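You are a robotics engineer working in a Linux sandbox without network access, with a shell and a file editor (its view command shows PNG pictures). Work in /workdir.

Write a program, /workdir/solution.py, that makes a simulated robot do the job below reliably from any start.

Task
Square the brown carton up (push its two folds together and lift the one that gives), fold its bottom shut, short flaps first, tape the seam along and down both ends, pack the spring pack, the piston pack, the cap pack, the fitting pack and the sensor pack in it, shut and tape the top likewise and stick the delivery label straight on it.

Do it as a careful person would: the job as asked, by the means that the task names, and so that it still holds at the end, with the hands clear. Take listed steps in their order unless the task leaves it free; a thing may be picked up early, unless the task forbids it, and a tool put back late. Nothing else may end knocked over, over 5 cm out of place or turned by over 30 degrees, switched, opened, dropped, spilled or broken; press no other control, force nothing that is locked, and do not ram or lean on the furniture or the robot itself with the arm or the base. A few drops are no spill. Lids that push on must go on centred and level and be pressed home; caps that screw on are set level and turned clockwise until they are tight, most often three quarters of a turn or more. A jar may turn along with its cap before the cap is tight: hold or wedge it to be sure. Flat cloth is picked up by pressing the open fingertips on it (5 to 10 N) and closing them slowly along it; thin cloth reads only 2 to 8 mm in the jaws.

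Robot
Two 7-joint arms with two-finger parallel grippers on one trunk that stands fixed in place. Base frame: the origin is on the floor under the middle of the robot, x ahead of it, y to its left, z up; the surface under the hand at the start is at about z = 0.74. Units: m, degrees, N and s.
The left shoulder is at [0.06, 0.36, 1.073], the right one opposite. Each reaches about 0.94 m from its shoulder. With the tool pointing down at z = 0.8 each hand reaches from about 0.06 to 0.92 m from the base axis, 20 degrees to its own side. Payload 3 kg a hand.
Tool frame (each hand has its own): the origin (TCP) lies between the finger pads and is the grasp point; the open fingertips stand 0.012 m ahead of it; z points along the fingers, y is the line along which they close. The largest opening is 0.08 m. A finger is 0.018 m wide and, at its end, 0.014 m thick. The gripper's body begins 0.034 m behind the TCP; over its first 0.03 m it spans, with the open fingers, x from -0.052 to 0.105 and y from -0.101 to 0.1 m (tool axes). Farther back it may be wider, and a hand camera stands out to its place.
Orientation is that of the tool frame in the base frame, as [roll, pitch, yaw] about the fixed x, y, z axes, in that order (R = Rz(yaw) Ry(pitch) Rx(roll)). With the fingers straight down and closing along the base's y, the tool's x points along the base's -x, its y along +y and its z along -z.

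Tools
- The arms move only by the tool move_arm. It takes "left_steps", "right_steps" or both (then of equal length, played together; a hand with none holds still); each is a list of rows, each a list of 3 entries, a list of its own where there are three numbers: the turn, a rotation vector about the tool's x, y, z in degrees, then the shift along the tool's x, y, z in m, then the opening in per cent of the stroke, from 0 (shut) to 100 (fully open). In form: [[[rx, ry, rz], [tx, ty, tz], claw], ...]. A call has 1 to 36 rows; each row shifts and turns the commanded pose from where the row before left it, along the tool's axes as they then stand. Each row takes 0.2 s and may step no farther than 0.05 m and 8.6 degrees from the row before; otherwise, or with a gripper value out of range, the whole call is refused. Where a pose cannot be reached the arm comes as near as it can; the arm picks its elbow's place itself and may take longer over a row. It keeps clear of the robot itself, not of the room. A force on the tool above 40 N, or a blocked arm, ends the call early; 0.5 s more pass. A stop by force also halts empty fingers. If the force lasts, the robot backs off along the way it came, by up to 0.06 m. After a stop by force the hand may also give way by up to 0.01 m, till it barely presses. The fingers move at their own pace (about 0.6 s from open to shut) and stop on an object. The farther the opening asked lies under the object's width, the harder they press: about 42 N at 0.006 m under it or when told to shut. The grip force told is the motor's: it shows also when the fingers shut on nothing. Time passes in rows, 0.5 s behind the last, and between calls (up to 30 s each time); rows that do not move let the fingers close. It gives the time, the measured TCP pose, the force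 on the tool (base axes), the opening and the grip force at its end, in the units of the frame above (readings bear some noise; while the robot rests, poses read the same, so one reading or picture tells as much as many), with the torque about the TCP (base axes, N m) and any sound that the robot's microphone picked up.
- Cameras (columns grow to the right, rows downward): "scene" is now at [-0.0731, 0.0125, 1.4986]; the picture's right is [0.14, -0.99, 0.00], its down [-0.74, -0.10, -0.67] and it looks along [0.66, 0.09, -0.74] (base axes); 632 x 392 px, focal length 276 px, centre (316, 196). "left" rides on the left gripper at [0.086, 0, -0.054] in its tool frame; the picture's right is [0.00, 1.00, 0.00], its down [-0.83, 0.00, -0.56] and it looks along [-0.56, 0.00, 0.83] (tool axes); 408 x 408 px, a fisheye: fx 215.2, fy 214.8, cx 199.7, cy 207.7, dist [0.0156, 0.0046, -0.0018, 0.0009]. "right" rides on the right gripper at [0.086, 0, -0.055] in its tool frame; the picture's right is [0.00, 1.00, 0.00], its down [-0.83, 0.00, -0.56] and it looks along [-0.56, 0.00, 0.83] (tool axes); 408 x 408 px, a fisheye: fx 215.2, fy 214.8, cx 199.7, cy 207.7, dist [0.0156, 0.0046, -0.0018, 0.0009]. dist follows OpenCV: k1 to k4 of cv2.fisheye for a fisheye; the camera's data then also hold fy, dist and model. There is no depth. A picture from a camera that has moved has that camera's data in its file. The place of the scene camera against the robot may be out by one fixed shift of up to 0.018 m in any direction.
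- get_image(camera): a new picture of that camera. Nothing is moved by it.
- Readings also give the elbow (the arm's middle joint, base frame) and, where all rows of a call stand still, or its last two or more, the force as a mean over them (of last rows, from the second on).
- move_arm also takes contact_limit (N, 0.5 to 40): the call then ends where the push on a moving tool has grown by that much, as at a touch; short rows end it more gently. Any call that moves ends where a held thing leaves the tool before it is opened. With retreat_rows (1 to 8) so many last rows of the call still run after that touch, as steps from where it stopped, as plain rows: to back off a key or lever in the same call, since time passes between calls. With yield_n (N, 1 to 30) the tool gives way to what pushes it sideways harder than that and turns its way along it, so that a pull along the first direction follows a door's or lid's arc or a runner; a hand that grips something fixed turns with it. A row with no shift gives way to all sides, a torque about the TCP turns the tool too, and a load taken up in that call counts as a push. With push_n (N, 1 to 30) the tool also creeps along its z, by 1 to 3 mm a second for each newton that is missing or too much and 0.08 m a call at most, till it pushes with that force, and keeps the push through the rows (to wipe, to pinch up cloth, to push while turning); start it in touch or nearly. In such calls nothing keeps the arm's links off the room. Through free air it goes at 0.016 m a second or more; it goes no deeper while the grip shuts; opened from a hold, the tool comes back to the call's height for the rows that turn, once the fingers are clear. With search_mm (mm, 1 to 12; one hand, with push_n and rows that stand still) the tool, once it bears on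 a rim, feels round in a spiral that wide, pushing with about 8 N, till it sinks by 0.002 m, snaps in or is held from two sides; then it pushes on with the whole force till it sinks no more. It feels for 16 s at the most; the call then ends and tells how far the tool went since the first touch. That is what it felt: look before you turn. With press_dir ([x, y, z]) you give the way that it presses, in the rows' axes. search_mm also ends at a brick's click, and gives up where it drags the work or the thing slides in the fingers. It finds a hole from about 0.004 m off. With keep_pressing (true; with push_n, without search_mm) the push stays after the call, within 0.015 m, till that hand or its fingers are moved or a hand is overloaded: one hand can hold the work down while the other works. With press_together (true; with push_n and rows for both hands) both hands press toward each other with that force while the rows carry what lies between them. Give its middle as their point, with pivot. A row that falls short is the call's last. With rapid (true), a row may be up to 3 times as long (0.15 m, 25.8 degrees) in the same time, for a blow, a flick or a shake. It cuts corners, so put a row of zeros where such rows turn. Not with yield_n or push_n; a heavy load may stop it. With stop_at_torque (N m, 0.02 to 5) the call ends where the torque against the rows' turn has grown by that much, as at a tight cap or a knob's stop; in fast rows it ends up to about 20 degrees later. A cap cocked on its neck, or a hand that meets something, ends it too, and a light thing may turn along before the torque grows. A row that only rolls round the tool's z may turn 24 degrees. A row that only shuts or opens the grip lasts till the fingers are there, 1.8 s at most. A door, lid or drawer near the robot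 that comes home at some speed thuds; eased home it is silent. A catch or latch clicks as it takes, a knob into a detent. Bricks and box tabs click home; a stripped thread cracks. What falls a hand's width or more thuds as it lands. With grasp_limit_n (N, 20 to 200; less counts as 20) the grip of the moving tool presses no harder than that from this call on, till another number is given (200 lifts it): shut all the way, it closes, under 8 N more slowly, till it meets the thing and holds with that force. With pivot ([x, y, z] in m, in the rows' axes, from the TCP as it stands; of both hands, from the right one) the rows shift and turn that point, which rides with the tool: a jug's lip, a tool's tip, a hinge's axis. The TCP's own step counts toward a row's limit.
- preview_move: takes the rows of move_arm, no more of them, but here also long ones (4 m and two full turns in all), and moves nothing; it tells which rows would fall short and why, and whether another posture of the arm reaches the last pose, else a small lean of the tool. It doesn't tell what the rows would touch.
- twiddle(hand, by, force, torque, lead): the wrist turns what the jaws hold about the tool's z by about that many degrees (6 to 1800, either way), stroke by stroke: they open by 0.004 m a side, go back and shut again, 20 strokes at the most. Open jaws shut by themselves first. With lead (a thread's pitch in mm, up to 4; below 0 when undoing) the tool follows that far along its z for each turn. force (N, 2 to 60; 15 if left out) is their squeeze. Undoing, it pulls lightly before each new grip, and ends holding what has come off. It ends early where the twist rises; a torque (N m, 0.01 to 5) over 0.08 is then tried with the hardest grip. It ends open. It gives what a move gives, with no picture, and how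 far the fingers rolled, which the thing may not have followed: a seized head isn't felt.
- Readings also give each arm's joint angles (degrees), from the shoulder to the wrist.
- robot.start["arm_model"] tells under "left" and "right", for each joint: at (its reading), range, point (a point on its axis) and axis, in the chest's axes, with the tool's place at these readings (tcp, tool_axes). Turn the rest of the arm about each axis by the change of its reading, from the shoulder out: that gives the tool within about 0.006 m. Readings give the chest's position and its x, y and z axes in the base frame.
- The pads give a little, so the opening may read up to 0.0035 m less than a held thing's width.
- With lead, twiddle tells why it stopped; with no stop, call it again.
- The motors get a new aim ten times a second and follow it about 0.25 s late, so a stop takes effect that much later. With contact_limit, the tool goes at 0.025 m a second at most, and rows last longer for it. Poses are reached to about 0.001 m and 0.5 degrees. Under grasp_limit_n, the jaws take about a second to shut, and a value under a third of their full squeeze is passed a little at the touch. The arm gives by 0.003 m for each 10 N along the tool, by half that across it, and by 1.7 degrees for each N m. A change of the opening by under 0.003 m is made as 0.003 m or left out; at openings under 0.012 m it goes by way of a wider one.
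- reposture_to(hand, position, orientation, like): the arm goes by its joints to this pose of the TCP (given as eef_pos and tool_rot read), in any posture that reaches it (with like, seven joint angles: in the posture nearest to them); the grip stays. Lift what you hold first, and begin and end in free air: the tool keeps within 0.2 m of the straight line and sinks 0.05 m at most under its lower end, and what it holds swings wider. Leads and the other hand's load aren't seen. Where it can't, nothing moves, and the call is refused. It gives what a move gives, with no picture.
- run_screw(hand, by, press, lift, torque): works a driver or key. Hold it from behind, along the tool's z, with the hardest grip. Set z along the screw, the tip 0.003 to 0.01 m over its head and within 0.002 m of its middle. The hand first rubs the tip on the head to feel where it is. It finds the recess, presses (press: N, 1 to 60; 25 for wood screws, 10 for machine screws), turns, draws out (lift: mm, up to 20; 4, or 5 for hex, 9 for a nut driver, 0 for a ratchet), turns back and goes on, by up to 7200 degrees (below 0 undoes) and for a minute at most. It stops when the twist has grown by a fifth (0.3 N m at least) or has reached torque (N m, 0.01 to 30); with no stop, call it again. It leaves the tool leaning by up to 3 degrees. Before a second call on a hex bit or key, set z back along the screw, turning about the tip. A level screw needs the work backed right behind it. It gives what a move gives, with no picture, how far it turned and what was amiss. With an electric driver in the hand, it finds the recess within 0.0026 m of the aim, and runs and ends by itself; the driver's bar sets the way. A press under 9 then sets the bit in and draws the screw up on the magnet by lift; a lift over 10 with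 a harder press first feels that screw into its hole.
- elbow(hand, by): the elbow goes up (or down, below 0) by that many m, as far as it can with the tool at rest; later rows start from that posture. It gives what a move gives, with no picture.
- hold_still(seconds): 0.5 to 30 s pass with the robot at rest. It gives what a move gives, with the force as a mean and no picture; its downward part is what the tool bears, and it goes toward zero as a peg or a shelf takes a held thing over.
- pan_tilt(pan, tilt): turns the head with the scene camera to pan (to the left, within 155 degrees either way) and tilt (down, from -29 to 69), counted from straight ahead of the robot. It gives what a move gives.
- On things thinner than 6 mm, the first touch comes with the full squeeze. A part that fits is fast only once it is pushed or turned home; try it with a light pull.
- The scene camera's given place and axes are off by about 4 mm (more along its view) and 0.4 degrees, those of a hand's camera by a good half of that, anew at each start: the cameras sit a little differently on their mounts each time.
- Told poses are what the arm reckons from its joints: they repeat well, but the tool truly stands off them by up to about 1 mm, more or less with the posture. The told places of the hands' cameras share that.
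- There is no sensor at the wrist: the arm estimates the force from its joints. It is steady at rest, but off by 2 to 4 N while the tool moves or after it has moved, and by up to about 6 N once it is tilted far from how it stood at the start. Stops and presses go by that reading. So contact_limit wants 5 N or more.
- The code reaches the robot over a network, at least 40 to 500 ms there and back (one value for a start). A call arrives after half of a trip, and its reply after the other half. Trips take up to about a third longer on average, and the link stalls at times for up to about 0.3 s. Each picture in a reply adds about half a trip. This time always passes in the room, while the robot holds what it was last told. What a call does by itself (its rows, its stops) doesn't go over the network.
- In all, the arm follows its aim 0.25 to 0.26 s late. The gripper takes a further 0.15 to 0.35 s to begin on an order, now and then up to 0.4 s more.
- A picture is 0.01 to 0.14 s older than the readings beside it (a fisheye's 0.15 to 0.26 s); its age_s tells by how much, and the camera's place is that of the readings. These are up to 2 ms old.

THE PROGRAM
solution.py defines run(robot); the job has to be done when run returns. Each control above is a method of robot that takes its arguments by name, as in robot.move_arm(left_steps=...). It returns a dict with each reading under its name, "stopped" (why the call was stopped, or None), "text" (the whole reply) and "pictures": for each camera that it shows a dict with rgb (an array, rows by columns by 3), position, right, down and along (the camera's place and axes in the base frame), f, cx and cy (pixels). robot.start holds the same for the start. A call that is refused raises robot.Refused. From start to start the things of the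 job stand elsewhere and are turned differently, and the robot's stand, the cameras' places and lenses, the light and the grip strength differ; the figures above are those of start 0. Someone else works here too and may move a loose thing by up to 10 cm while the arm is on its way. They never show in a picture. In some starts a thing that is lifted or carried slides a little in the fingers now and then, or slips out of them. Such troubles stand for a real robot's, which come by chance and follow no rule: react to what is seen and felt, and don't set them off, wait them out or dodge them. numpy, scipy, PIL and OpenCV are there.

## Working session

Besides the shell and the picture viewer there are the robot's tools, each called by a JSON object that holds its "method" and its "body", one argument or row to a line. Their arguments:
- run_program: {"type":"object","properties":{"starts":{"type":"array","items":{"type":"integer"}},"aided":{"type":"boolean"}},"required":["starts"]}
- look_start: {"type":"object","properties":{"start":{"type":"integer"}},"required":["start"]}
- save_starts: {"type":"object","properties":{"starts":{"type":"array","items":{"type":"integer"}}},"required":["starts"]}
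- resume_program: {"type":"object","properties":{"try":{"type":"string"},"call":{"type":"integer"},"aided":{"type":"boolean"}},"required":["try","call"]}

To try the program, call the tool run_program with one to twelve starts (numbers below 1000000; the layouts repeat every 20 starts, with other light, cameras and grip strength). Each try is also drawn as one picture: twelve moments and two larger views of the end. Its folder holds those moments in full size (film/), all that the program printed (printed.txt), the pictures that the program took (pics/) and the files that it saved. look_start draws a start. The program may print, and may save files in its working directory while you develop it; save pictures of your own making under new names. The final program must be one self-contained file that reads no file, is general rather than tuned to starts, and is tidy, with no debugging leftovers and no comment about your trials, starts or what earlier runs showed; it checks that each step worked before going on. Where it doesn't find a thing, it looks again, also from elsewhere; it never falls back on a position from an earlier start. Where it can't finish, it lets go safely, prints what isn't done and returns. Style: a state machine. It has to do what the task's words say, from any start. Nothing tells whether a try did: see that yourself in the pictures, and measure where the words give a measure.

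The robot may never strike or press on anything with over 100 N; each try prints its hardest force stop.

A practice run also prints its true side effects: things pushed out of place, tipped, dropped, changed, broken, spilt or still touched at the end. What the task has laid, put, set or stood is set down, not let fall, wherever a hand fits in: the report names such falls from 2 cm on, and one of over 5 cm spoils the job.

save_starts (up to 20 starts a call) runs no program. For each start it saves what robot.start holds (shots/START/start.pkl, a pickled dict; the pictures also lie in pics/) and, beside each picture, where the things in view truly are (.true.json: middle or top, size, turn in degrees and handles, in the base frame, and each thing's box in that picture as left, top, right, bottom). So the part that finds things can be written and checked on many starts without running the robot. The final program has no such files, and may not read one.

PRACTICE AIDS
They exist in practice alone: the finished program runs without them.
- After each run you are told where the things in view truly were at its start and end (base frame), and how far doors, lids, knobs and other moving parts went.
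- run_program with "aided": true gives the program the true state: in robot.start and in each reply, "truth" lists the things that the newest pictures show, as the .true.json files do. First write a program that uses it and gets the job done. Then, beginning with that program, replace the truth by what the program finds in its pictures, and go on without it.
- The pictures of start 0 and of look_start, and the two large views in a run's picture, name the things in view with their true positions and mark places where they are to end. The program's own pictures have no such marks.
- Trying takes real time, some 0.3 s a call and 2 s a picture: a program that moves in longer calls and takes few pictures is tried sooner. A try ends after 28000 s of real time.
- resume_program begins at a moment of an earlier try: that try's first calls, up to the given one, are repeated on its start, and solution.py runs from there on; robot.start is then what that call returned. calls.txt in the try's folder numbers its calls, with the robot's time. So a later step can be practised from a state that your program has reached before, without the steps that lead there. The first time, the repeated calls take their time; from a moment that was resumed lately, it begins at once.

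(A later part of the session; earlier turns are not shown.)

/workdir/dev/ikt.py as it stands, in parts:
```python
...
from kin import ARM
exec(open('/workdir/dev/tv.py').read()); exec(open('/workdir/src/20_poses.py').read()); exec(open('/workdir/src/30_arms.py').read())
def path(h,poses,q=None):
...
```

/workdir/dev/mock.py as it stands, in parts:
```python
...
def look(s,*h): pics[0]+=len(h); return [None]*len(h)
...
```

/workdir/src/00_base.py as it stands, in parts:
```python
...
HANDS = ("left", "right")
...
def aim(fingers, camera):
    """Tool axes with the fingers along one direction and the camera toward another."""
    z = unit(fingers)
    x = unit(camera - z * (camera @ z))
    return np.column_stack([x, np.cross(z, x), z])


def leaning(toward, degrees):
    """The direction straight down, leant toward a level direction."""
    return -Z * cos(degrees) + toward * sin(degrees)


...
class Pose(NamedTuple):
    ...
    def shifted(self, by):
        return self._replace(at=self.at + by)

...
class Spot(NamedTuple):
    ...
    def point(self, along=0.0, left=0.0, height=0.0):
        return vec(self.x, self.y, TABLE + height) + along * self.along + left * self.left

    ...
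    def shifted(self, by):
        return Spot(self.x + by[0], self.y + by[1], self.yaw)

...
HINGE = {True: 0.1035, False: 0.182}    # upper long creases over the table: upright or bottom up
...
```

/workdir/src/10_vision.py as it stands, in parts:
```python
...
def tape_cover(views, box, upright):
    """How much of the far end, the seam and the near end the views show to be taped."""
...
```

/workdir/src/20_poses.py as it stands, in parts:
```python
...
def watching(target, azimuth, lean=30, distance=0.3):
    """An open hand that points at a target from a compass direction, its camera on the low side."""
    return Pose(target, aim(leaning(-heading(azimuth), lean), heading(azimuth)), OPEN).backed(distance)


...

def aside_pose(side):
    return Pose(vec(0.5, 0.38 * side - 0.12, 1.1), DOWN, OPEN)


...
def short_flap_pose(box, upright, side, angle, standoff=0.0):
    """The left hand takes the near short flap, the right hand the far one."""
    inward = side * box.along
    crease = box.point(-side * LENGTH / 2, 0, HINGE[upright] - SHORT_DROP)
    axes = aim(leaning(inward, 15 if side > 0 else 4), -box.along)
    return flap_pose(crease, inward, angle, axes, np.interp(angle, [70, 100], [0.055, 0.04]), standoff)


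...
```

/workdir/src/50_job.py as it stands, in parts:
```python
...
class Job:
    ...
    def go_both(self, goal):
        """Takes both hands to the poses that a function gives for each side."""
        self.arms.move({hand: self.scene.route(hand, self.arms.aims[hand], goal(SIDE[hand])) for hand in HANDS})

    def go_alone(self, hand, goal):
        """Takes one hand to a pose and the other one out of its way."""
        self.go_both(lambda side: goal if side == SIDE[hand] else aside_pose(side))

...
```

```bash
cd /workdir && sed -n 300,600p src/50_job.py; cat dev/overlay.py; cat build
```

```text
        self.go_both(lambda side: pinch(side, first[side], box.spot, box.skew).opened(0.04).backed(0.05))
        arms.lead_both(lambda side: [pinch(side, first[side], box.spot, box.skew)], step=0.02)
        arms.grip(HANDS, CARD, 0.002, 60)
        self.carrying = HANDS
        arms.lead_both(lambda side: [pinch(side, first[side] * (1 - k / 4), spot, box.skew + (90 - box.skew) * k / 4)
                                     for k, spot in enumerate(spots_between(box.spot, goal, 4), 1)], step=0.01)
        arms.lead_both(lambda side: [pinch(side, angle) for angle in sweep(0, -90, 5)])
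        if not box.upright:
            arms.wait(8)
        arms.lead_both(lambda side: [pinch(side, angle) for angle in sweep(-90, -42, 5)]
                       + [pinch_pose(goal, box.upright, side, -42)])
        arms.jaws(HANDS, 0.03)
        self.carrying = ()
        arms.lead_both(lambda side: [pinch_pose(goal, box.upright, side, -42).backed(0.06)])
        self.see_box(spot=goal, skew=90, left=-45, right=-45)
        if abs(self.box.skew - 90) > 6 or max(self.box.left, self.box.right) > -25:
            return self.splay
        self.finished(1)
        return self.pack if self.box.upright else self.shut

    # -- states: shutting and taping

    def shut(self):
        """Folds the short flaps in and, holding them down, the long ones over them."""
        self.see_box()
        box, upright, arms = self.box.spot, self.box.upright, self.arms
        if max(self.box.left, self.box.right) > -25:
            return self.splay
        first = min(self.box.short, 40) - 5
        self.go_both(lambda side: short_flap_pose(box, upright, side, first, 0.008))
        for hand in HANDS:
            angles = *sweep(first, 98, 7), 98, 98, *sweep(98, 0, 14)
            arms.lead(hand, *(short_flap_pose(box, upright, SIDE[hand], angle) for angle in angles), step=0.015)
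        self.expect_box(short=45)

        def long_flap(side, angles, standoff=0.0):
            return [long_flap_pose(box, upright, side, angle, standoff) for angle in angles]
        under = {side: long_flap(side, [angle], 0.018)[0] for side, angle in ((1, self.box.left), (-1, self.box.right))}
        self.go_both(lambda side: under[1].shifted(0.05 * box.left) if side > 0 else short_flaps_hold(box, upright, 0.11))
        arms.move({"left": [under[1]], "right": [short_flaps_hold(box, upright, 0.06)]})
        arms.lead("right", short_flaps_hold(box, upright, 0.001), step=0.006)
        arms.lead("left", *long_flap(1, sweep(self.box.left, 55, 6)), step=0.012)
        arms.lead("right", short_flaps_hold(box, upright, 0.001).backed(0.09), step=0.02)
        arms.lead("left", *long_flap(1, sweep(55, 90, 7)), step=0.012)
        outside = under[-1].shifted(-0.05 * box.left)
        arms.lead("right", outside.at_height(arms.aims["right"].at[2] + 0.03), outside, under[-1])
        arms.lead("right", *long_flap(-1, sweep(self.box.right, 90, 7)), step=0.012)
        arms.wait(2)
        arms.lead_both(lambda side: long_flap(side, sweep(90, 35, 10)) + long_flap(side, [30], 0.02), step=0.02)
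        self.see_box(left=40, right=40, short=86)
        if min(self.box.left, self.box.right) < 20:
            raise Trouble("a long flap did not stay folded")
        self.finished(5 if upright else 2)
        return self.tape

    def slide_box(self, goal):
        """Slides and turns the box between both hands."""
        for _ in range(3):
            now, upright = self.box.spot, self.box.upright
            if now.distance(goal) < 0.012 and abs(now.yaw - goal.yaw) < 4:
                return
            self.go_both(lambda side: hug_pose(now, upright, side, 0.012))
            self.arms.lead_both(lambda side: [hug_pose(spot, upright, side, -0.002) for spot in [now, *spots_between(now, goal, 8)]]
                                + [hug_pose(goal, upright, side, 0.012)], step=0.01)
            self.see_box(spot=goal)
        raise Trouble("the box did not slide to its place")

    def take_gun(self):
        scene, arms = self.scene, self.arms
        views = []
        for offset in (0.0, 0.06, -0.06):
            self.go("right", gun_grasp(scene.gun).opened(0.05).shifted(vec(0, offset, HOVER + 0.04 + abs(offset))))
            views += arms.look("right")
            gun = find_gun(views, scene.gun)
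            if gun:
                break
        else:
            raise Trouble("the tape gun was not found")
        scene.gun, pose = gun, gun_grasp(gun)
        self.go("right", pose.shifted(0.04 * Z))
        if arms.lead("right", pose, contact_limit=10) and arms.aims["right"].at[2] > pose.at[2] + 0.004:
            raise Trouble("the fingers met something on their way to the tape gun")
        arms.grip(["right"], 0.022, 0.003)
        self.has_gun = True
        arms.lead("right", pose.shifted(0.02 * Z), step=0.005)
        arms.lead("right", pose.at_height(1.0))

    def return_gun(self):
        arms, pose = self.arms, gun_grasp(self.scene.gun) if self.has_gun else None
        if self.has_gun and arms.opening("right") > 0.012:
            arms.lead("right", arms.aims["right"].at_height(max(1.05, arms.aims["right"].at[2])), pose.at_height(1.05),
                      pose.shifted(0.025 * Z))
            arms.lead("right", pose.shifted(-0.002 * Z), contact_limit=9)
            arms.jaws(["right"], 0.05)
            arms.lead("right", pose.shifted(HOVER * Z))
        self.has_gun = False

    def tape(self):
        """Runs the tape up the far end, along the seam and down the near end, and cuts it."""
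        if self.entries["tape"] > 1:
            self.see_box()
        self.slide_box(self.scene.taping)
        box, upright, arms = self.box.spot, self.box.upright, self.arms

        def roller(*stations):
            return [roller_pose(box, upright, *station) for station in stations]
        self.take_gun()
        beside = roller((0.0, 0.04, 8))[0].shifted(-0.2 * box.left)
        arms.lead("right", beside)
        self.go("left", seam_hold(box, upright, 0.075))
        arms.lead("left", *(seam_hold(box, upright, rise) for rise in (0.055, 0.04, 0.025, 0.012, -0.007)), step=0.007)
        arms.lead("right", *roller((0.1, 0.04, 8), (0.147, 0.03, 8), (0.145, -0.055, 6)), step=0.03)
        arms.lead("right", *roller((0.125, -0.055, 5), (0.125, -0.055, 5)), step=0.004)
        arms.lead("right", *roller((0.125, -0.005, 5), (0.122, 0.004, 8), (0.117, 0.008, 8), (0.1, 0.007, 8), (0.05, 0.007, 8)),
                  step=0.006)
        arms.lead("left", seam_hold(box, upright, 0.012).shifted(0.02 * Z), edge_hold(box, upright, 0.03).shifted(0.04 * box.left),
                  edge_hold(box, upright, 0.01))
        arms.lead("left", edge_hold(box, upright, -0.01), step=0.005)
        arms.lead("right", *roller((-0.1, 0.007, 20), (-0.123, 0.007, 20), (-0.144, 0.008, 40), (-0.144, -0.012, 82)), step=0.008)
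        arms.lead("right", *roller((-0.132, -0.012, 82), (-0.132, -0.012, 82), (-0.132, -0.05, 82)), step=0.004)
        arms.lead("right", *roller((-0.145, -0.05, 82), (-0.143, -0.055, 30)), step=0.01)
        arms.lead("right", *roller((-0.136, -0.055, 30), (-0.136, -0.055, 30)), step=0.003)
        clear = roller((-0.16, -0.055, 30))[0]
        arms.lead("right", clear, clear.shifted(-0.14 * box.left), step=0.02)
        arms.lead("left", edge_hold(box, upright, 0.04))
        self.return_gun()
        self.see_box(left=90, right=90, short=90)
        if not self.is_taped():
            return self.tape
        self.finished(6 if upright else 3)
        return self.label if upright else self.turn_over

    def is_taped(self):
        box, views = self.box.spot, []
        for end in (-1, 1):
            target = box.point(0.1 * end, 0, HINGE[self.box.upright])
            self.go_alone("left", watching(target, box.yaw + (140 if end < 0 else 60), 20, 0.2))
            views += self.arms.look("left")
        return min(tape_cover(views, box, self.box.upright)) > 0.6

    def turn_over(self):
        """Tips the box onto its far end and on onto its taped bottom, held between both hands."""
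        if self.entries["turn_over"] > 1:
            self.see_box()
        self.slide_box(self.scene.work)
        box, goal = self.box.spot, self.scene.work
        self.roll_box(box, goal, -180, (-0.045, 0.165), (0.05, 0.1685), 0.247)
        self.roll_box(goal, goal, -90, (-0.022, 0.1685), (0.045, 0.092), 0.205)
        self.arms.lead_both(lambda side: [squeeze_pose(goal.point(0.045, 0, 0.1), goal, side, 0, 0.03)])
        self.box = Standing(goal, True)
        return self.splay

    def roll_box(self, now, goal, roll, grip, landing, height):
        """A quarter turn; the grip and its landing are given as (along, height)."""
        arms = self.arms

        def hold(side, spot, place, angle, gap=-0.009):
            return squeeze_pose(spot.point(place[0], 0, place[1]), spot, side, angle, gap)
        if roll == -180:
            self.go_both(lambda side: hold(side, now, grip, roll, 0.03))
        arms.lead_both(lambda side: [hold(side, now, grip, roll, 0.012)], step=0.02)
        arms.lead_both(lambda side: [hold(side, now, grip, roll)] * 3, step=0.007)
        if (arms.force("left") - arms.force("right")) @ now.left < 16:
            raise Trouble("the hands do not feel the box between them")
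        self.carrying = HANDS
        angles = sweep(0, 90, 6)
        places = [(grip[0] + (landing[0] - grip[0]) * angle / 90, height) for angle in angles]
        arms.lead_both(lambda side: [hold(side, now, (grip[0], height), roll)]
                       + [hold(side, goal, place, roll + angle) for place, angle in zip(places, angles)]
                       + [hold(side, goal, (landing[0], landing[1] + 0.012), roll + 90)], step=0.02)
        arms.lead_both(lambda side: [hold(side, goal, landing, roll + 90), hold(side, goal, landing, roll + 90, 0.012)], step=0.004)
        self.carrying = ()

    # -- states: packing and labelling

    def packing_way(self, pack):
        """Where the held pack goes, as (along, left, floor) in turn.

        The hand only fits in near the middle, so the first three packs push each other
        toward the near end, and the last two go on top of the second and the third.
        """
        below = list(self.packed.values())
        if len(below) < 3:
            return ([(-0.031, -0.012, 0.02), (-0.042, -0.012, 0.007)],
                    [(0.012, -0.012, 0.007), (-0.029, -0.012, 0.007)],
                    [(0.015, -0.012, 0.012), (-0.001, -0.012, 0.012), (0.015, -0.012, 0.012), (0.015, -0.012, 0.0035)])[len(below)]
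        along, left, top = below[len(below) - 2]
        return [(np.clip(along + 0.01 * (along < -0.02), -0.04, 0.015), np.clip(left, -0.035, 0), top)]

    def pack(self):
        """Puts the next pack in the box."""
        scene, arms = self.scene, self.arms
        if not scene.packs:
            self.finished(4)
            return self.shut
        pack = next(iter(scene.packs.values()))
        if not pack.spot and self.is_packed(pack, 0.007):
            return self.pack
        self.find_lost_packs()
        pack = scene.packs[pack.name]
        grasp = scene.grasp(pack, scene.obstacles(pack.name), True)
        if not grasp:
            zones = scene.work_zones()[-1:]
            if not self.make_room([pack], zones) and not self.make_room(list(scene.packs.values())[1:], zones):
                raise Trouble(f"the hand cannot get at the {pack.name}")
            return self.pack
        if not self.pick(pack, grasp):
            return self.pack
        stations = self.packing_way(pack)
        way = [packing_pose(self.box.spot, pack, *station) for station in stations]
        self.go("left", way[0].at_height(TABLE + HINGE[True] + pack.height), pack.height)
        arms.lead("left", way[0].shifted(0.045 * Z), step=0.015)
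        if arms.lead("left", *way, contact_limit=12) and arms.aims["left"].at[2] > TABLE + HINGE[True] - 0.012:
            raise Trouble(f"the {pack.name} does not go into the box")
        arms.jaws(["left"], pack.width + 0.009)
        self.carrying = ()
        arms.lead("left", arms.aims["left"].shifted(0.025 * Z), way[0].at_height(TABLE + 0.2), step=0.02)
        if not self.is_packed(pack, stations[-1][2]):
            raise Trouble(f"the {pack.name} is not seen in the box")
        return self.pack

    def is_packed(self, pack, floor):
        """Looks into the box and notes where the packs lie in it."""
        box = self.box.spot
        self.go_alone("left", inspecting_pose(box))
        view = self.arms.look("left")[0]
        for other in PACKS:
            top = self.packed[other.name][2] if other.name in self.packed else floor + pack.height
            place = find_packed(view, other, box, top) if other.name in (pack.name, *self.packed) else None
            if place is not None:
                self.packed[other.name] = place
        if pack.name in self.packed:
            del self.scene.packs[pack.name]
        return pack.name in self.packed

    def take_label(self):
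        """Slips a finger under the label's free end, shuts the jaws on it and peels it off."""
        scene, arms = self.scene, self.arms
        views = []
        for azimuth in (180, 140, 220):
            self.go_alone("left", watching(scene.label.point(0, 0, FEEDER[2]), scene.label.yaw + azimuth, 10, 0.15))
            views += arms.look("left")
            label = find_label(views, scene.area, scene.label)
            if label:
                break
        else:
            raise Trouble("the label was not found")
        scene.label = label

        def jaw(forward, up, opening):
            return label_jaw(label, FEEDER[2], forward, up, 50, opening)
        self.go("left", jaw(-0.06, -0.01, 0.04))
        arms.lead("left", jaw(-0.0265, -0.012, 0.04), jaw(-0.0265, 0.003, 0.04), jaw(-0.01, 0.012, 0.04), step=0.005)
        arms.lead("left", *(jaw(-0.01, 0.012, opening) for opening in (0.032, 0.024, 0.016, 0.008, 0, 0, 0, 0)), grasp_limit_n=20)
        arms.lead("left", jaw(-0.02, 0.025, 0), jaw(-0.045, 0.05, 0), jaw(-0.075, 0.08, 0), jaw(-0.115, 0.12, 0), step=0.008)

    def label(self):
        """Lays the label on one half of the top and rubs it down."""
        if self.entries["label"] > 1:
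            self.see_box()
        self.slide_box(self.scene.work)
        arms, height = self.arms, HINGE[True] + CARD
        goal = self.box.spot.shifted(0.036 * self.box.spot.left)
        self.take_label()

        def jaw(forward, up, opening=0.0):
            return label_jaw(goal, height, forward, up, 55, opening)
        self.go("left", jaw(0.024, 0.095), 0.09)
        arms.lead("left", jaw(0.024, 0.076), jaw(-0.003, 0.033), jaw(-0.009, 0.0127), step=0.006)
        self.go("right", label_press(goal, height + 0.02, 0.046))
        arms.lead("right", label_press(goal, height - 0.003, 0.046), step=0.005)
        arms.lead("left", *(jaw(-0.009, 0.0127, opening) for opening in (0.01, 0.02, 0.03, 0.03, 0.03)))
        arms.lead("left", jaw(-0.03, 0.0127, 0.03), jaw(-0.06, 0.03, 0.03), step=0.006)
        self.go("left", aside_pose(1))
        for along in (0.04, 0.0, -0.04):
            arms.lead("right", *(label_press(goal, height + rise, along) for rise in (0.012, -0.004, -0.004, 0.012)), step=0.008)
        self.go("right", park_pose(goal, -1))
        stuck = find_label_on(arms.look("right"), goal, height)
        if not stuck or abs(stuck.yaw - goal.yaw) > 8:
            raise Trouble("the label does not lie straight on the box")
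        self.finished(7)
        return None


def run(robot):
    job = Job(robot)
    job.run(job.survey)


# ======================================================= development overlay
import base64, builtins, pickle, sys, time, traceback
np.set_printoptions(linewidth=250, suppress=True, precision=4)
_log = open('log.txt', 'w', buffering=1)
_st = dict(n=0, t0=time.time(), job=None, tr={})
def log(*a): builtins.print(*a, file=_log)
def print(*a):
    log('!!!!', *a); builtins.print(f"[{_st['n']}]", ' '.join(map(str, a))[:150])
def _plain(o):
    if isinstance(o, tuple) and hasattr(o, '_fields'): return ('@', type(o).__name__, [_plain(x) for x in o])
    if isinstance(o, (tuple, list)): return type(o)(_plain(x) for x in o)
    if type(o) is dict: return {k: _plain(v) for k, v in o.items()}
    return o
def _rich(o):
    if isinstance(o, tuple) and len(o) == 3 and isinstance(o[0], str) and o[0] == '@': return globals()[o[1]](*[_rich(x) for x in o[2]])
    if isinstance(o, (tuple, list)): return type(o)(_rich(x) for x in o)
    if type(o) is dict: return {k: _rich(v) for k, v in o.items()}
    return o
def _f(v, k=1, d=0): return '(' + ','.join('%.*f' % (d, x * k) for x in v) + ')'
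def _truth(r):
    out = []
    for t in r.get('truth') or []:
        n = t['name'].replace('brown carton', 'C').replace(' flap', '').replace(' pack', '').replace('bottom', 'B').replace('top', 'T').replace(' ', '_')
        if 'now' in t: v, s = vec(t['now']) / 1.5, '%.0f' % t['now']
        else: v, s = vec(*[x * 700 for x in t.get('centre', (0, 0, 0))], t.get('yaw') or 0, t.get('tilt') or 0), _f(t.get('centre', ()), 1000) + 'y%.0f' % (t.get('yaw') or 0) + ('t%.0f' % t['tilt'] if t.get('tilt') else '')
        if n not in _st['tr'] or abs(v - _st['tr'][n]).max() > 1:
            _st['tr'][n] = v; out.append(n + '=' + s)
    return ' '.join(out)
_KNOWN = None
class Proxy:
    def __init__(s, robot): s._r = robot; s.start = robot.start; s.Refused = robot.Refused
    def __getattr__(s, name):
        def call(**kw):
            fr = [f for f in traceback.extract_stack() if f.name not in ('call', '<lambda>', '<genexpr>', 'move', 'play', 'lead', 'lead_both', 'run', '_run', 'state', 'wrapped') and 'solution' in f.filename]
            where = '>'.join(f.name for f in fr[1:]) + ':%d' % fr[0].lineno if fr else ''
            _st['n'] += 1
            try: r = getattr(s._r, name)(**kw)
            except s.Refused as e: log(_st['n'], name, where, 'REFUSED', e); raise
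            line = '%d %.0fs %s %s' % (_st['n'], r.get('time_s', -1), '' if name == 'move_arm' else name + ' ' + kw.get('camera', ''), where)
            job = _st['job']
            for h in HANDS:
                if h + '_steps' in kw or kw.get('hand') == h:
                    p = Pose(vec(*r[h + '_eef_pos']), Rotation.from_euler('xyz', r[h + '_tool_rot'], degrees=True).as_matrix())
                    d = deviation(job.arms.aims[h], p); q = vec(*r[h + '_joint angles'])
                    m = np.minimum(q - vec(-164, -99, -164, 6, -164, -33, -209), vec(164, 99, 164, 174, 164, 179, 119) - q)
                    line += ' %s%s' % (h[0].upper(), _f(p.at, 1000))
                    if np.linalg.norm(r[h + '_ft_force']) > 3.5: line += 'F' + _f(r[h + '_ft_force'])
                    if d[0] > .002 or d[1] > 1.5: line += ' miss%.0f/%.0f' % (d[0] * 1000, d[1])
                    if r[h + '_gripper_force'] > 5: line += ' o%.1f/%.0fN' % (r[h + '_opening'] * 1000, r[h + '_gripper_force'])
                    if m.min() < 6 or d[0] > .012: line += ' q' + _f(q)
            if r.get('stopped'): line += ' STOP ' + r['stopped'][:110]
            extra = {k: v for k, v in r.items() if k not in s.start and k not in ('truth', 'pictures') and 'mean' not in k}
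            if extra: line += ' ' + str(extra)[:220]
            log(line, _truth(r))
            return r
        return call
def _draw(tag, views, faces):
    ims = []
    for view in views[-4:]:
        im = cv2.resize(np.clip(view.picture['rgb'] * 1.25 * (0.6 + 0.4 * view.free[..., None]), 0, 255).astype(np.uint8), None, fx=1.5, fy=1.5, interpolation=cv2.INTER_CUBIC)
        for f in faces:
            for o in view.project(np.concatenate([f[:, :, None], edge_points(f, 6)], 2)).reshape(len(f), -1, 2):
                cv2.polylines(im, [np.round((o * 1.5 + .25) * 16).astype(np.int32)], True, (0, 255, 255), 1, cv2.LINE_AA, 4)
        ims.append(im[:560])
    cv2.imwrite('f%03d_%s.jpg' % (_st['n'], tag), np.hstack(ims)[..., ::-1])
def _wrap(owner, name, after):
    get, put = (owner.get, owner.__setitem__) if isinstance(owner, dict) else (lambda n: getattr(owner, n), lambda n, v: setattr(owner, n, v))
    inner = get(name)
    def wrapped(*a, **k):
        r = inner(*a, **k); after(r, *a, **k); return r
    put(name, wrapped)
def _sp(s): return 'None' if s is None else '(%.0f,%.0f)y%.1f' % (s.x * 1000, s.y * 1000, s.yaw)
G = globals()
_wrap(G, 'find_carton', lambda r, views, faces, *a: (log('   SEE carton', _sp(r[0]), _f(r[1], 1, 1), 'q%.2f' % r[2]), _draw('carton', views, [faces(r[0], *r[1])])))
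_wrap(G, 'find_pack', lambda r, views, ways, *a: (log('   SEE', ways[0].name, _sp(r and r.spot), r and r.height), len(views) == 1 and _draw('pack', views, [r.block().faces()] if r else [])))
_wrap(G, 'find_gun', lambda r, views, *a: (log('   SEE gun', _sp(r)), len(views) == 1 and _draw('gun', views, [gun_faces(r)] if r else [])))
_wrap(G, 'find_label', lambda r, views, *a: (log('   SEE label', _sp(r)), len(views) == 1 and _draw('label', views, [label_block(r, FEEDER[2]).faces()] if r else [])))
_wrap(G, 'find_label_on', lambda r, views, g, h: (log('   SEE stuck label', _sp(r), 'goal', _sp(g)), _draw('stuck', views, [label_block(r, h).faces()] if r else [])))
_wrap(G, 'find_packed', lambda r, view, pack, box, top: (log('   SEE packed', pack.name, r is not None and _f(r, 1000)), _draw('inside', [view], [])))
_wrap(G, 'tape_cover', lambda r, views, *a: (log('   SEE tape', _f(r, 1, 2)), _draw('tape', views, [])))
_wrap(Scene, 'survey', lambda r, s, views: (log('   SURVEY', r, s.leaflet and _f(s.leaflet, 1000), *[_sp(x) for x in (s.opening, s.work, s.taping)]), s.gun and s.label and _draw('survey', views, [p.block().faces() for p in s.packs.values() if p.spot] + [s.carton[1], gun_faces(s.gun), label_block(s.label, FEEDER[2]).faces()])))
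def _keep(views, arms, *hands):
    for h, v in zip(hands, views):
        pic = dict(v.picture, rgb=cv2.imencode('.png', v.picture['rgb'])[1])
        pickle.dump((pic, _plain([arms.pose(h), arms.pose(HANDS[1 - HANDS.index(h)])]), arms.casts[h]), open('v%03d%s.pkl' % (_st['n'], h[0]), 'wb'))
_wrap(Arms, 'look', _keep)
class Halt(BaseException): pass
def shot(name):
    r = _st['job'].arms.robot.get_image(camera='scene')
    cv2.imwrite('f%03d_%s.jpg' % (_st['n'], name), cv2.resize(r['pictures']['scene']['rgb'], None, fx=2, fy=2, interpolation=cv2.INTER_CUBIC)[..., ::-1])
def _state(name):
    inner = getattr(Job, name)
    def state(job):
        log('==== %s (call %d, real %.0f s)' % (name, _st['n'], time.time() - _st['t0']))
        if HALT and HALT(name, job): raise Halt
        d = dict(state=name, n=_st['n'], job={k: v for k, v in vars(job).items() if k not in ('arms', 'scene')}, scene=vars(job.scene),
                 arms={k: v for k, v in vars(job.arms).items() if k not in ('robot', 'reading')})
        pickle.dump(_plain(d), open('snap%03d.pkl' % _st['n'], 'wb'))
        try: return inner(job)
        except Trouble:
            shot('trouble'); _st['troubles'] = _st.get('troubles', 0) + 1
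            if _st['troubles'] > MAX_TROUBLE: print('HALT', sys.exc_info()[1]); raise Halt
            raise
    state.__name__ = name
    setattr(Job, name, state)
for _n in STATES: _state(_n)
def run(robot):
    job = _st['job'] = Job(Proxy(robot)); first = job.survey
    if RESUME:
        d = _rich(pickle.loads(base64.b64decode(RESUME)))
        vars(job).update(d['job']); vars(job.scene).update(d['scene']); vars(job.arms).update(d['arms'])
        job.entries.clear(); first = getattr(job, d['state']); _st['n'] = d['n']
    try: job.run(first)
    except Halt: print('halted')
    except Exception: print(traceback.format_exc()[-150:]); log(traceback.format_exc())
    print('real %.0f s' % (time.time() - _st['t0']))
#!/usr/bin/env python3
"""./build final | ./build [resume=RUN:CALL] [halt=EXPR] [trouble=N] [extra=FILE]"""
import sys,glob,base64,re
src='\n\n'.join(open(f).read().strip('\n')+'\n' for f in sorted(glob.glob('/workdir/src/*.py')))
if 'final' not in sys.argv:
    o=dict(a.split('=',1) for a in sys.argv[1:]); res=''
    if 'resume' in o:
        r,c=o['resume'].split(':'); d,=glob.glob(f'/workdir/runs/{r}*'); res=base64.b64encode(open(f'{d}/snap{int(c):03d}.pkl','rb').read()).decode()
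    states=sorted(set(re.findall(r'(?:return|else) self\.(\w+)(?= if|\n)',src[src.index('class Job'):]))&set(re.findall(r'    def (\w+)\(self\):',src))|{'survey'})
    src+=f"\n\nSTATES={states}\nMAX_TROUBLE={o.get('trouble',3)}\nHALT={'lambda name,job: '+o['halt'] if 'halt' in o else None}\nRESUME='{res}'\n"+open('/workdir/dev/overlay.py').read()
    if 'extra' in o: src+=open(o['extra']).read()
    print(states)
compile(src,'solution.py','exec'); open('/workdir/solution.py','w').write(src)
```

```bash
cd /workdir && python3 - <<'E'
import re
def sub(f,a,b):
    s=open(f).read(); assert s.count(a)==1,(f,a,s.count(a)); open(f,'w').write(s.replace(a,b))
sub('src/20_poses.py','aim(leaning(inward, 15 if side > 0 else 4), -box.along)','aim(leaning(inward, 15 if side > 0 else np.interp(angle, [0, 60], [-5, 4])), -box.along)')
sub('src/50_job.py','''        box, views = self.box.spot, []
        for end in (-1, 1):
            target = box.point(0.1 * end, 0, HINGE[self.box.upright])
            self.go_alone("left", watching(target, box.yaw + (140 if end < 0 else 60), 20, 0.2))
            views += self.arms.look("left")
        return min(tape_cover(views, box, self.box.upright)) > 0.6
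''','''        box, upright = self.box.spot, self.box.upright
        self.go_both(lambda side: end_view(box, upright, side))
        return min(tape_cover(self.arms.look(*HANDS), box, upright)) > 0.6
''')
sub('src/20_poses.py','''def aside_pose(side):''','''def end_view(box, upright, side):
    """The left hand looks at the near end of the seam, the right hand at the far end."""
    if side > 0:
        return watching(box.point(-0.1, 0, HINGE[upright]), box.yaw + 140, 20, 0.2)
    return watching(box.point(0.135, 0, HINGE[upright]), box.yaw - 25, 0, 0.13)


def aside_pose(side):''')
sub('src/50_job.py','self.box.spot.shifted(0.036 * self.box.spot.left)','self.box.spot.shifted(-0.036 * self.box.spot.left)')
E
cat dev/mock.py | head -120; (timeout 500 python3 dev/mock.py 1 > /tmp/m1.txt 2>&1 & timeout 500 python3 dev/mock.py 11 > /tmp/m11.txt 2>&1; wait); cat /tmp/m1.txt /tmp/m11.txt | cut -c1-220
```

```text
import sys,traceback; sys.path.insert(0,'/workdir/dev')
from kin import ARM
__name__='x'
exec(open('/workdir/dev/layouts.py').read())
for f in ('20_poses','30_arms','40_scene','50_job'): exec(compile(open(f'/workdir/src/{f}.py').read(),f,'exec'))
class Mock:
    class Refused(Exception): pass
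    def __init__(s):
        s.start=pickle.load(open('/workdir/shots/0/start.pkl','rb')); s.r={k:v for k,v in s.start.items()}; s.t=0; s.n=0
        s.q={h:ARM[h].q0 for h in HANDS}; s.p={h:Pose(vec(*s.r[h+'_eef_pos']),DOWN,.08) for h in HANDS}
    def where(s): return '>'.join(f'{f.name}:{f.lineno}' for f in traceback.extract_stack() if f.filename=='50_job' and f.name not in('run','<lambda>'))
    def move_arm(s,**k):
        s.n+=1; N=max(len(k.get(h+'_steps',[])) for h in HANDS); assert 0<N<=36; s.t+=.2*N+.8; bad={}; hh=1
        for i in range(N):
          for h in HANDS:
            if h+'_steps' not in k: continue
            r,t,o=k[h+'_steps'][i]; assert np.linalg.norm(r)<8.6 and np.linalg.norm(t)<.05,(r,t,s.where())
            p=s.p[h]; p=s.p[h]=Pose(p.at+p.axes@t,p.axes@turn(vec(*r),1),o*.0008)
            A=ARM[h]; q,e=A.ik(p.at,p.axes,s.q[h],2,w=.5,pref=A.q0); q,e=A.ik(p.at,p.axes,q,12); s.q[h]=q
            if e>.003: bad[h]=(round(e,3),np.round(p.at,2),np.round(q))
          P=[hand_points(round(s.p[h].opening,2))@s.p[h].axes.T+s.p[h].at for h in HANDS]
          if np.linalg.norm(s.p['left'].at-s.p['right'].at)<.35: hh=min(hh,cKDTree(P[0]).query(P[1])[0].min())
          for h,pts in zip(HANDS,P):
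            c=clearance(pts,job.scene.fixtures()[:2]+job.scene.fixtures()[5:]) if job.scene.gun else 1
            if min(c,pts[:,2].min()-TABLE+.001)<0: bad['hit'+h]=round(c,3),round(pts[:,2].min(),3)
          if job.done==6 and 'slide' not in s.where():
            c=Block(job.box.spot,span(.247),span(.167),(0,.107)).clearance(np.vstack(P))
            if c<.002: bad['box']=round(c,3)
        if hh<.015: bad['hands']=round(hh,3)
        if bad: print('  ',s.where(),str(bad).replace('np.float64',''))
        for h in HANDS:
            p=s.p[h]; s.r.update({h+'_eef_pos':p.at,h+'_tool_rot':Rotation.from_matrix(p.axes).as_euler('xyz',degrees=True),h+'_opening':p.opening if p.opening>0 or not job.has_gun else .022,h+'_joint angles':s.q[h],h+'_gripper_force':20,h+'_ft_force':(0,SIDE[h]*20,0) if 'roll_box' in s.where() else (0,0,0)})
        s.r['stopped']='touch' if 'press' in s.where() and 'contact_limit' in k else None
        return dict(s.r)
    def hold_still(s,seconds): s.t+=seconds; return dict(s.r)
    def reposture_to(s,hand,**k):
        print('   ease',hand,s.where(),np.round(s.q[hand])); p=s.p[hand]; s.q[hand]=ARM[hand].ik(p.at,p.axes,ARM[hand].q0)[0]; s.t+=3; s.r[hand+'_joint angles']=s.q[hand]; return dict(s.r)
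from scipy.spatial import cKDTree
pics=[0]
def look(s,*h): pics[0]+=len(h); return [None]*len(h)
Arms.look=look; Arms.grip=lambda s,h,*a: s.jaws(h,0.0)
find_carton=lambda v,f,g,a,sp:(g,a,1); find_gun=lambda v,g:g; find_label=lambda v,a,g:g; find_label_on=lambda v,g,h:g; tape_cover=lambda *a:[1]
find_packed=lambda v,p,b,t:vec({'p':-.05,'c':.015}.get(p.name[0],-.09),-.02,t)
Scene.find_packs=lambda s,v,n:list(n)
def survey(s,v):
    s.leaflet=L['leaflet']; s.gun=L['gun']; s.label=L['label']; s.packs={p.name:p.at(sp) for p,sp in L['packs'].items()}; s.carton=(L['flat'],flat_block(L['flat']).faces())
    t=L['table']; g=ground(0); loc=t.spot.local(g)
    s.area=((loc[...,0]>t.along[0])&(loc[...,1]>t.left[0])&(loc[...,1]<t.left[1])&(g[...,0]<s.leaflet[0])).astype(np.uint8)
    s.opening,s.work,s.taping=s.opening_spot(),s.work_spot(),s.taping_spot(); return True
Scene.survey=survey
for k in map(int,sys.argv[1:]):
    L=layout(k); m=Mock(); job=Job(m); pics[0]=0; print('LAYOUT',k); job.run(job.survey); print('sim',round(m.t),'calls',m.n,'pics',pics[0])
LAYOUT 1
   clear:216>make_room:198>drag:167>go_alone:54>go_both:50 {'right': ((0.025), array([ 0.8 , -0.02,  0.91]), array([ 17.,  85.,  73.,  16., -77.,  84., -58.]))}
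   clear:216>make_room:198>drag:171>press:179 {'right': ((0.02), array([ 0.8 , -0.02,  0.8 ]), array([ 17.,  94.,  70.,  16., -77.,  74., -57.]))}
   clear:216>make_room:198>drag:171>press:180 {'right': ((0.017), array([ 0.8 , -0.02,  0.77]), array([ 18.,  94.,  57.,  16., -64.,  70., -57.]))}
   clear:216>make_room:198>drag:171>press:183 {'right': ((0.016), array([ 0.8 , -0.02,  0.77]), array([ 18.,  94.,  55.,  16., -62.,  70., -58.]))}
   clear:216>make_room:198>drag:172 {'right': ((0.086), array([ 0.74, -0.04,  0.77]), array([ 18.,  94.,  57.,  16., -64.,  76., -57.]))}
   clear:216>make_room:198>drag:174 {'right': ((0.094), array([ 0.74, -0.04,  0.9 ]), array([ 17.,  85.,  78.,  16., -82.,  90., -57.]))}
   clear:216>make_room:193>restage:154>pick:138>go_alone:54>go_both:50 {'right': ((0.311), array([ 0.5, -0.5,  1.1]), array([-29.,  63., 103.,  16., -90., 143.,  -8.]))}
   clear:216>make_room:193>restage:154>pick:138>go_alone:54>go_both:50 {'right': ((0.311), array([ 0.5, -0.5,  1.1]), array([-29.,  63., 103.,  16., -90., 143.,  -8.]))}
   align:222>see_flat:99>see_carton:88>go_both:50 {'right': ((0.222), array([ 0.65, -0.42,  1.1 ]), array([-26.,  75., 131.,  16., -90., 122., -65.]))}
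   ease right align:222>see_flat:99>see_carton:90 [-26.  75. 131.  16. -90. 122. -65.]
   align:228>press:183 {'hitright': ((0.195), (0.738))}
   align:229 {'hitright': ((0.219), (0.738))}
   shut:341 {'hands': (0.014)}
   shut:341 {'hands': (0.014)}
   ease left shut:349>see_box:112>see_carton:90 [-63.  24.  96. 128.  -9.  27. -30.]
   label:560>take_label:549 {'hitleft': ((-0.001), (0.806))}
   label:566>go:46 {'right': ((0.009), array([ 0.69, -0.16,  1.01]), array([  11.,   66.,   16.,   22.,   -2.,  128., -158.])), 'hands': (0.009)}
   label:567 {'box': (-0.003), 'hands': (0.013)}
   label:568 {'box': (-0.003)}
   label:569 {'box': (-0.003)}
   label:570>go:46 {'box': (-0.003)}
   label:572 {'box': (-0.004)}
   label:572 {'box': (-0.001)}
   label:572 {'box': (-0.001)}
The job is done.
sim 802 calls 280 pics 70
LAYOUT 11
   clear:216>make_room:193>restage:154>pick:145 {'left': ((0.005), array([ 0.79, -0.14,  0.77]), array([  38.,   89.,   -9.,   30.,  -22.,   28., -132.]))}
   clear:216>make_room:193>restage:154>pick:147 {'left': ((0.003), array([ 0.79, -0.14,  0.77]), array([  42.,   90.,  -21.,   30.,   -6.,   27., -137.]))}
   align:228>press:183 {'hitright': ((0.163), (0.738))}
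   align:229 {'hitright': ((0.169), (0.738))}
   shut:341 {'hands': (0.014)}
   shut:341 {'hands': (0.014)}
   ease left shut:349>see_box:112>see_carton:90 [-60.  25. 101. 131. -20.  24. -14.]
   label:560>take_label:549 {'hitleft': ((-0.001), (0.806))}
   label:566>go:46 {'hands': (0.009)}
   label:567 {'box': (-0.003), 'hands': (0.013)}
   label:568 {'box': (-0.003)}
   label:569 {'box': (-0.003)}
   label:570>go:46 {'box': (-0.003)}
   label:572 {'box': (-0.004)}
   label:572 {'box': (-0.001)}
   label:572 {'box': (-0.001)}
The job is done.
sim 775 calls 269 pics 68
```

```bash
cd /workdir && ./build
```

```text
['align', 'clear', 'crack', 'label', 'pack', 'shut', 'splay', 'square', 'stand', 'survey', 'tape', 'turn_over']
```

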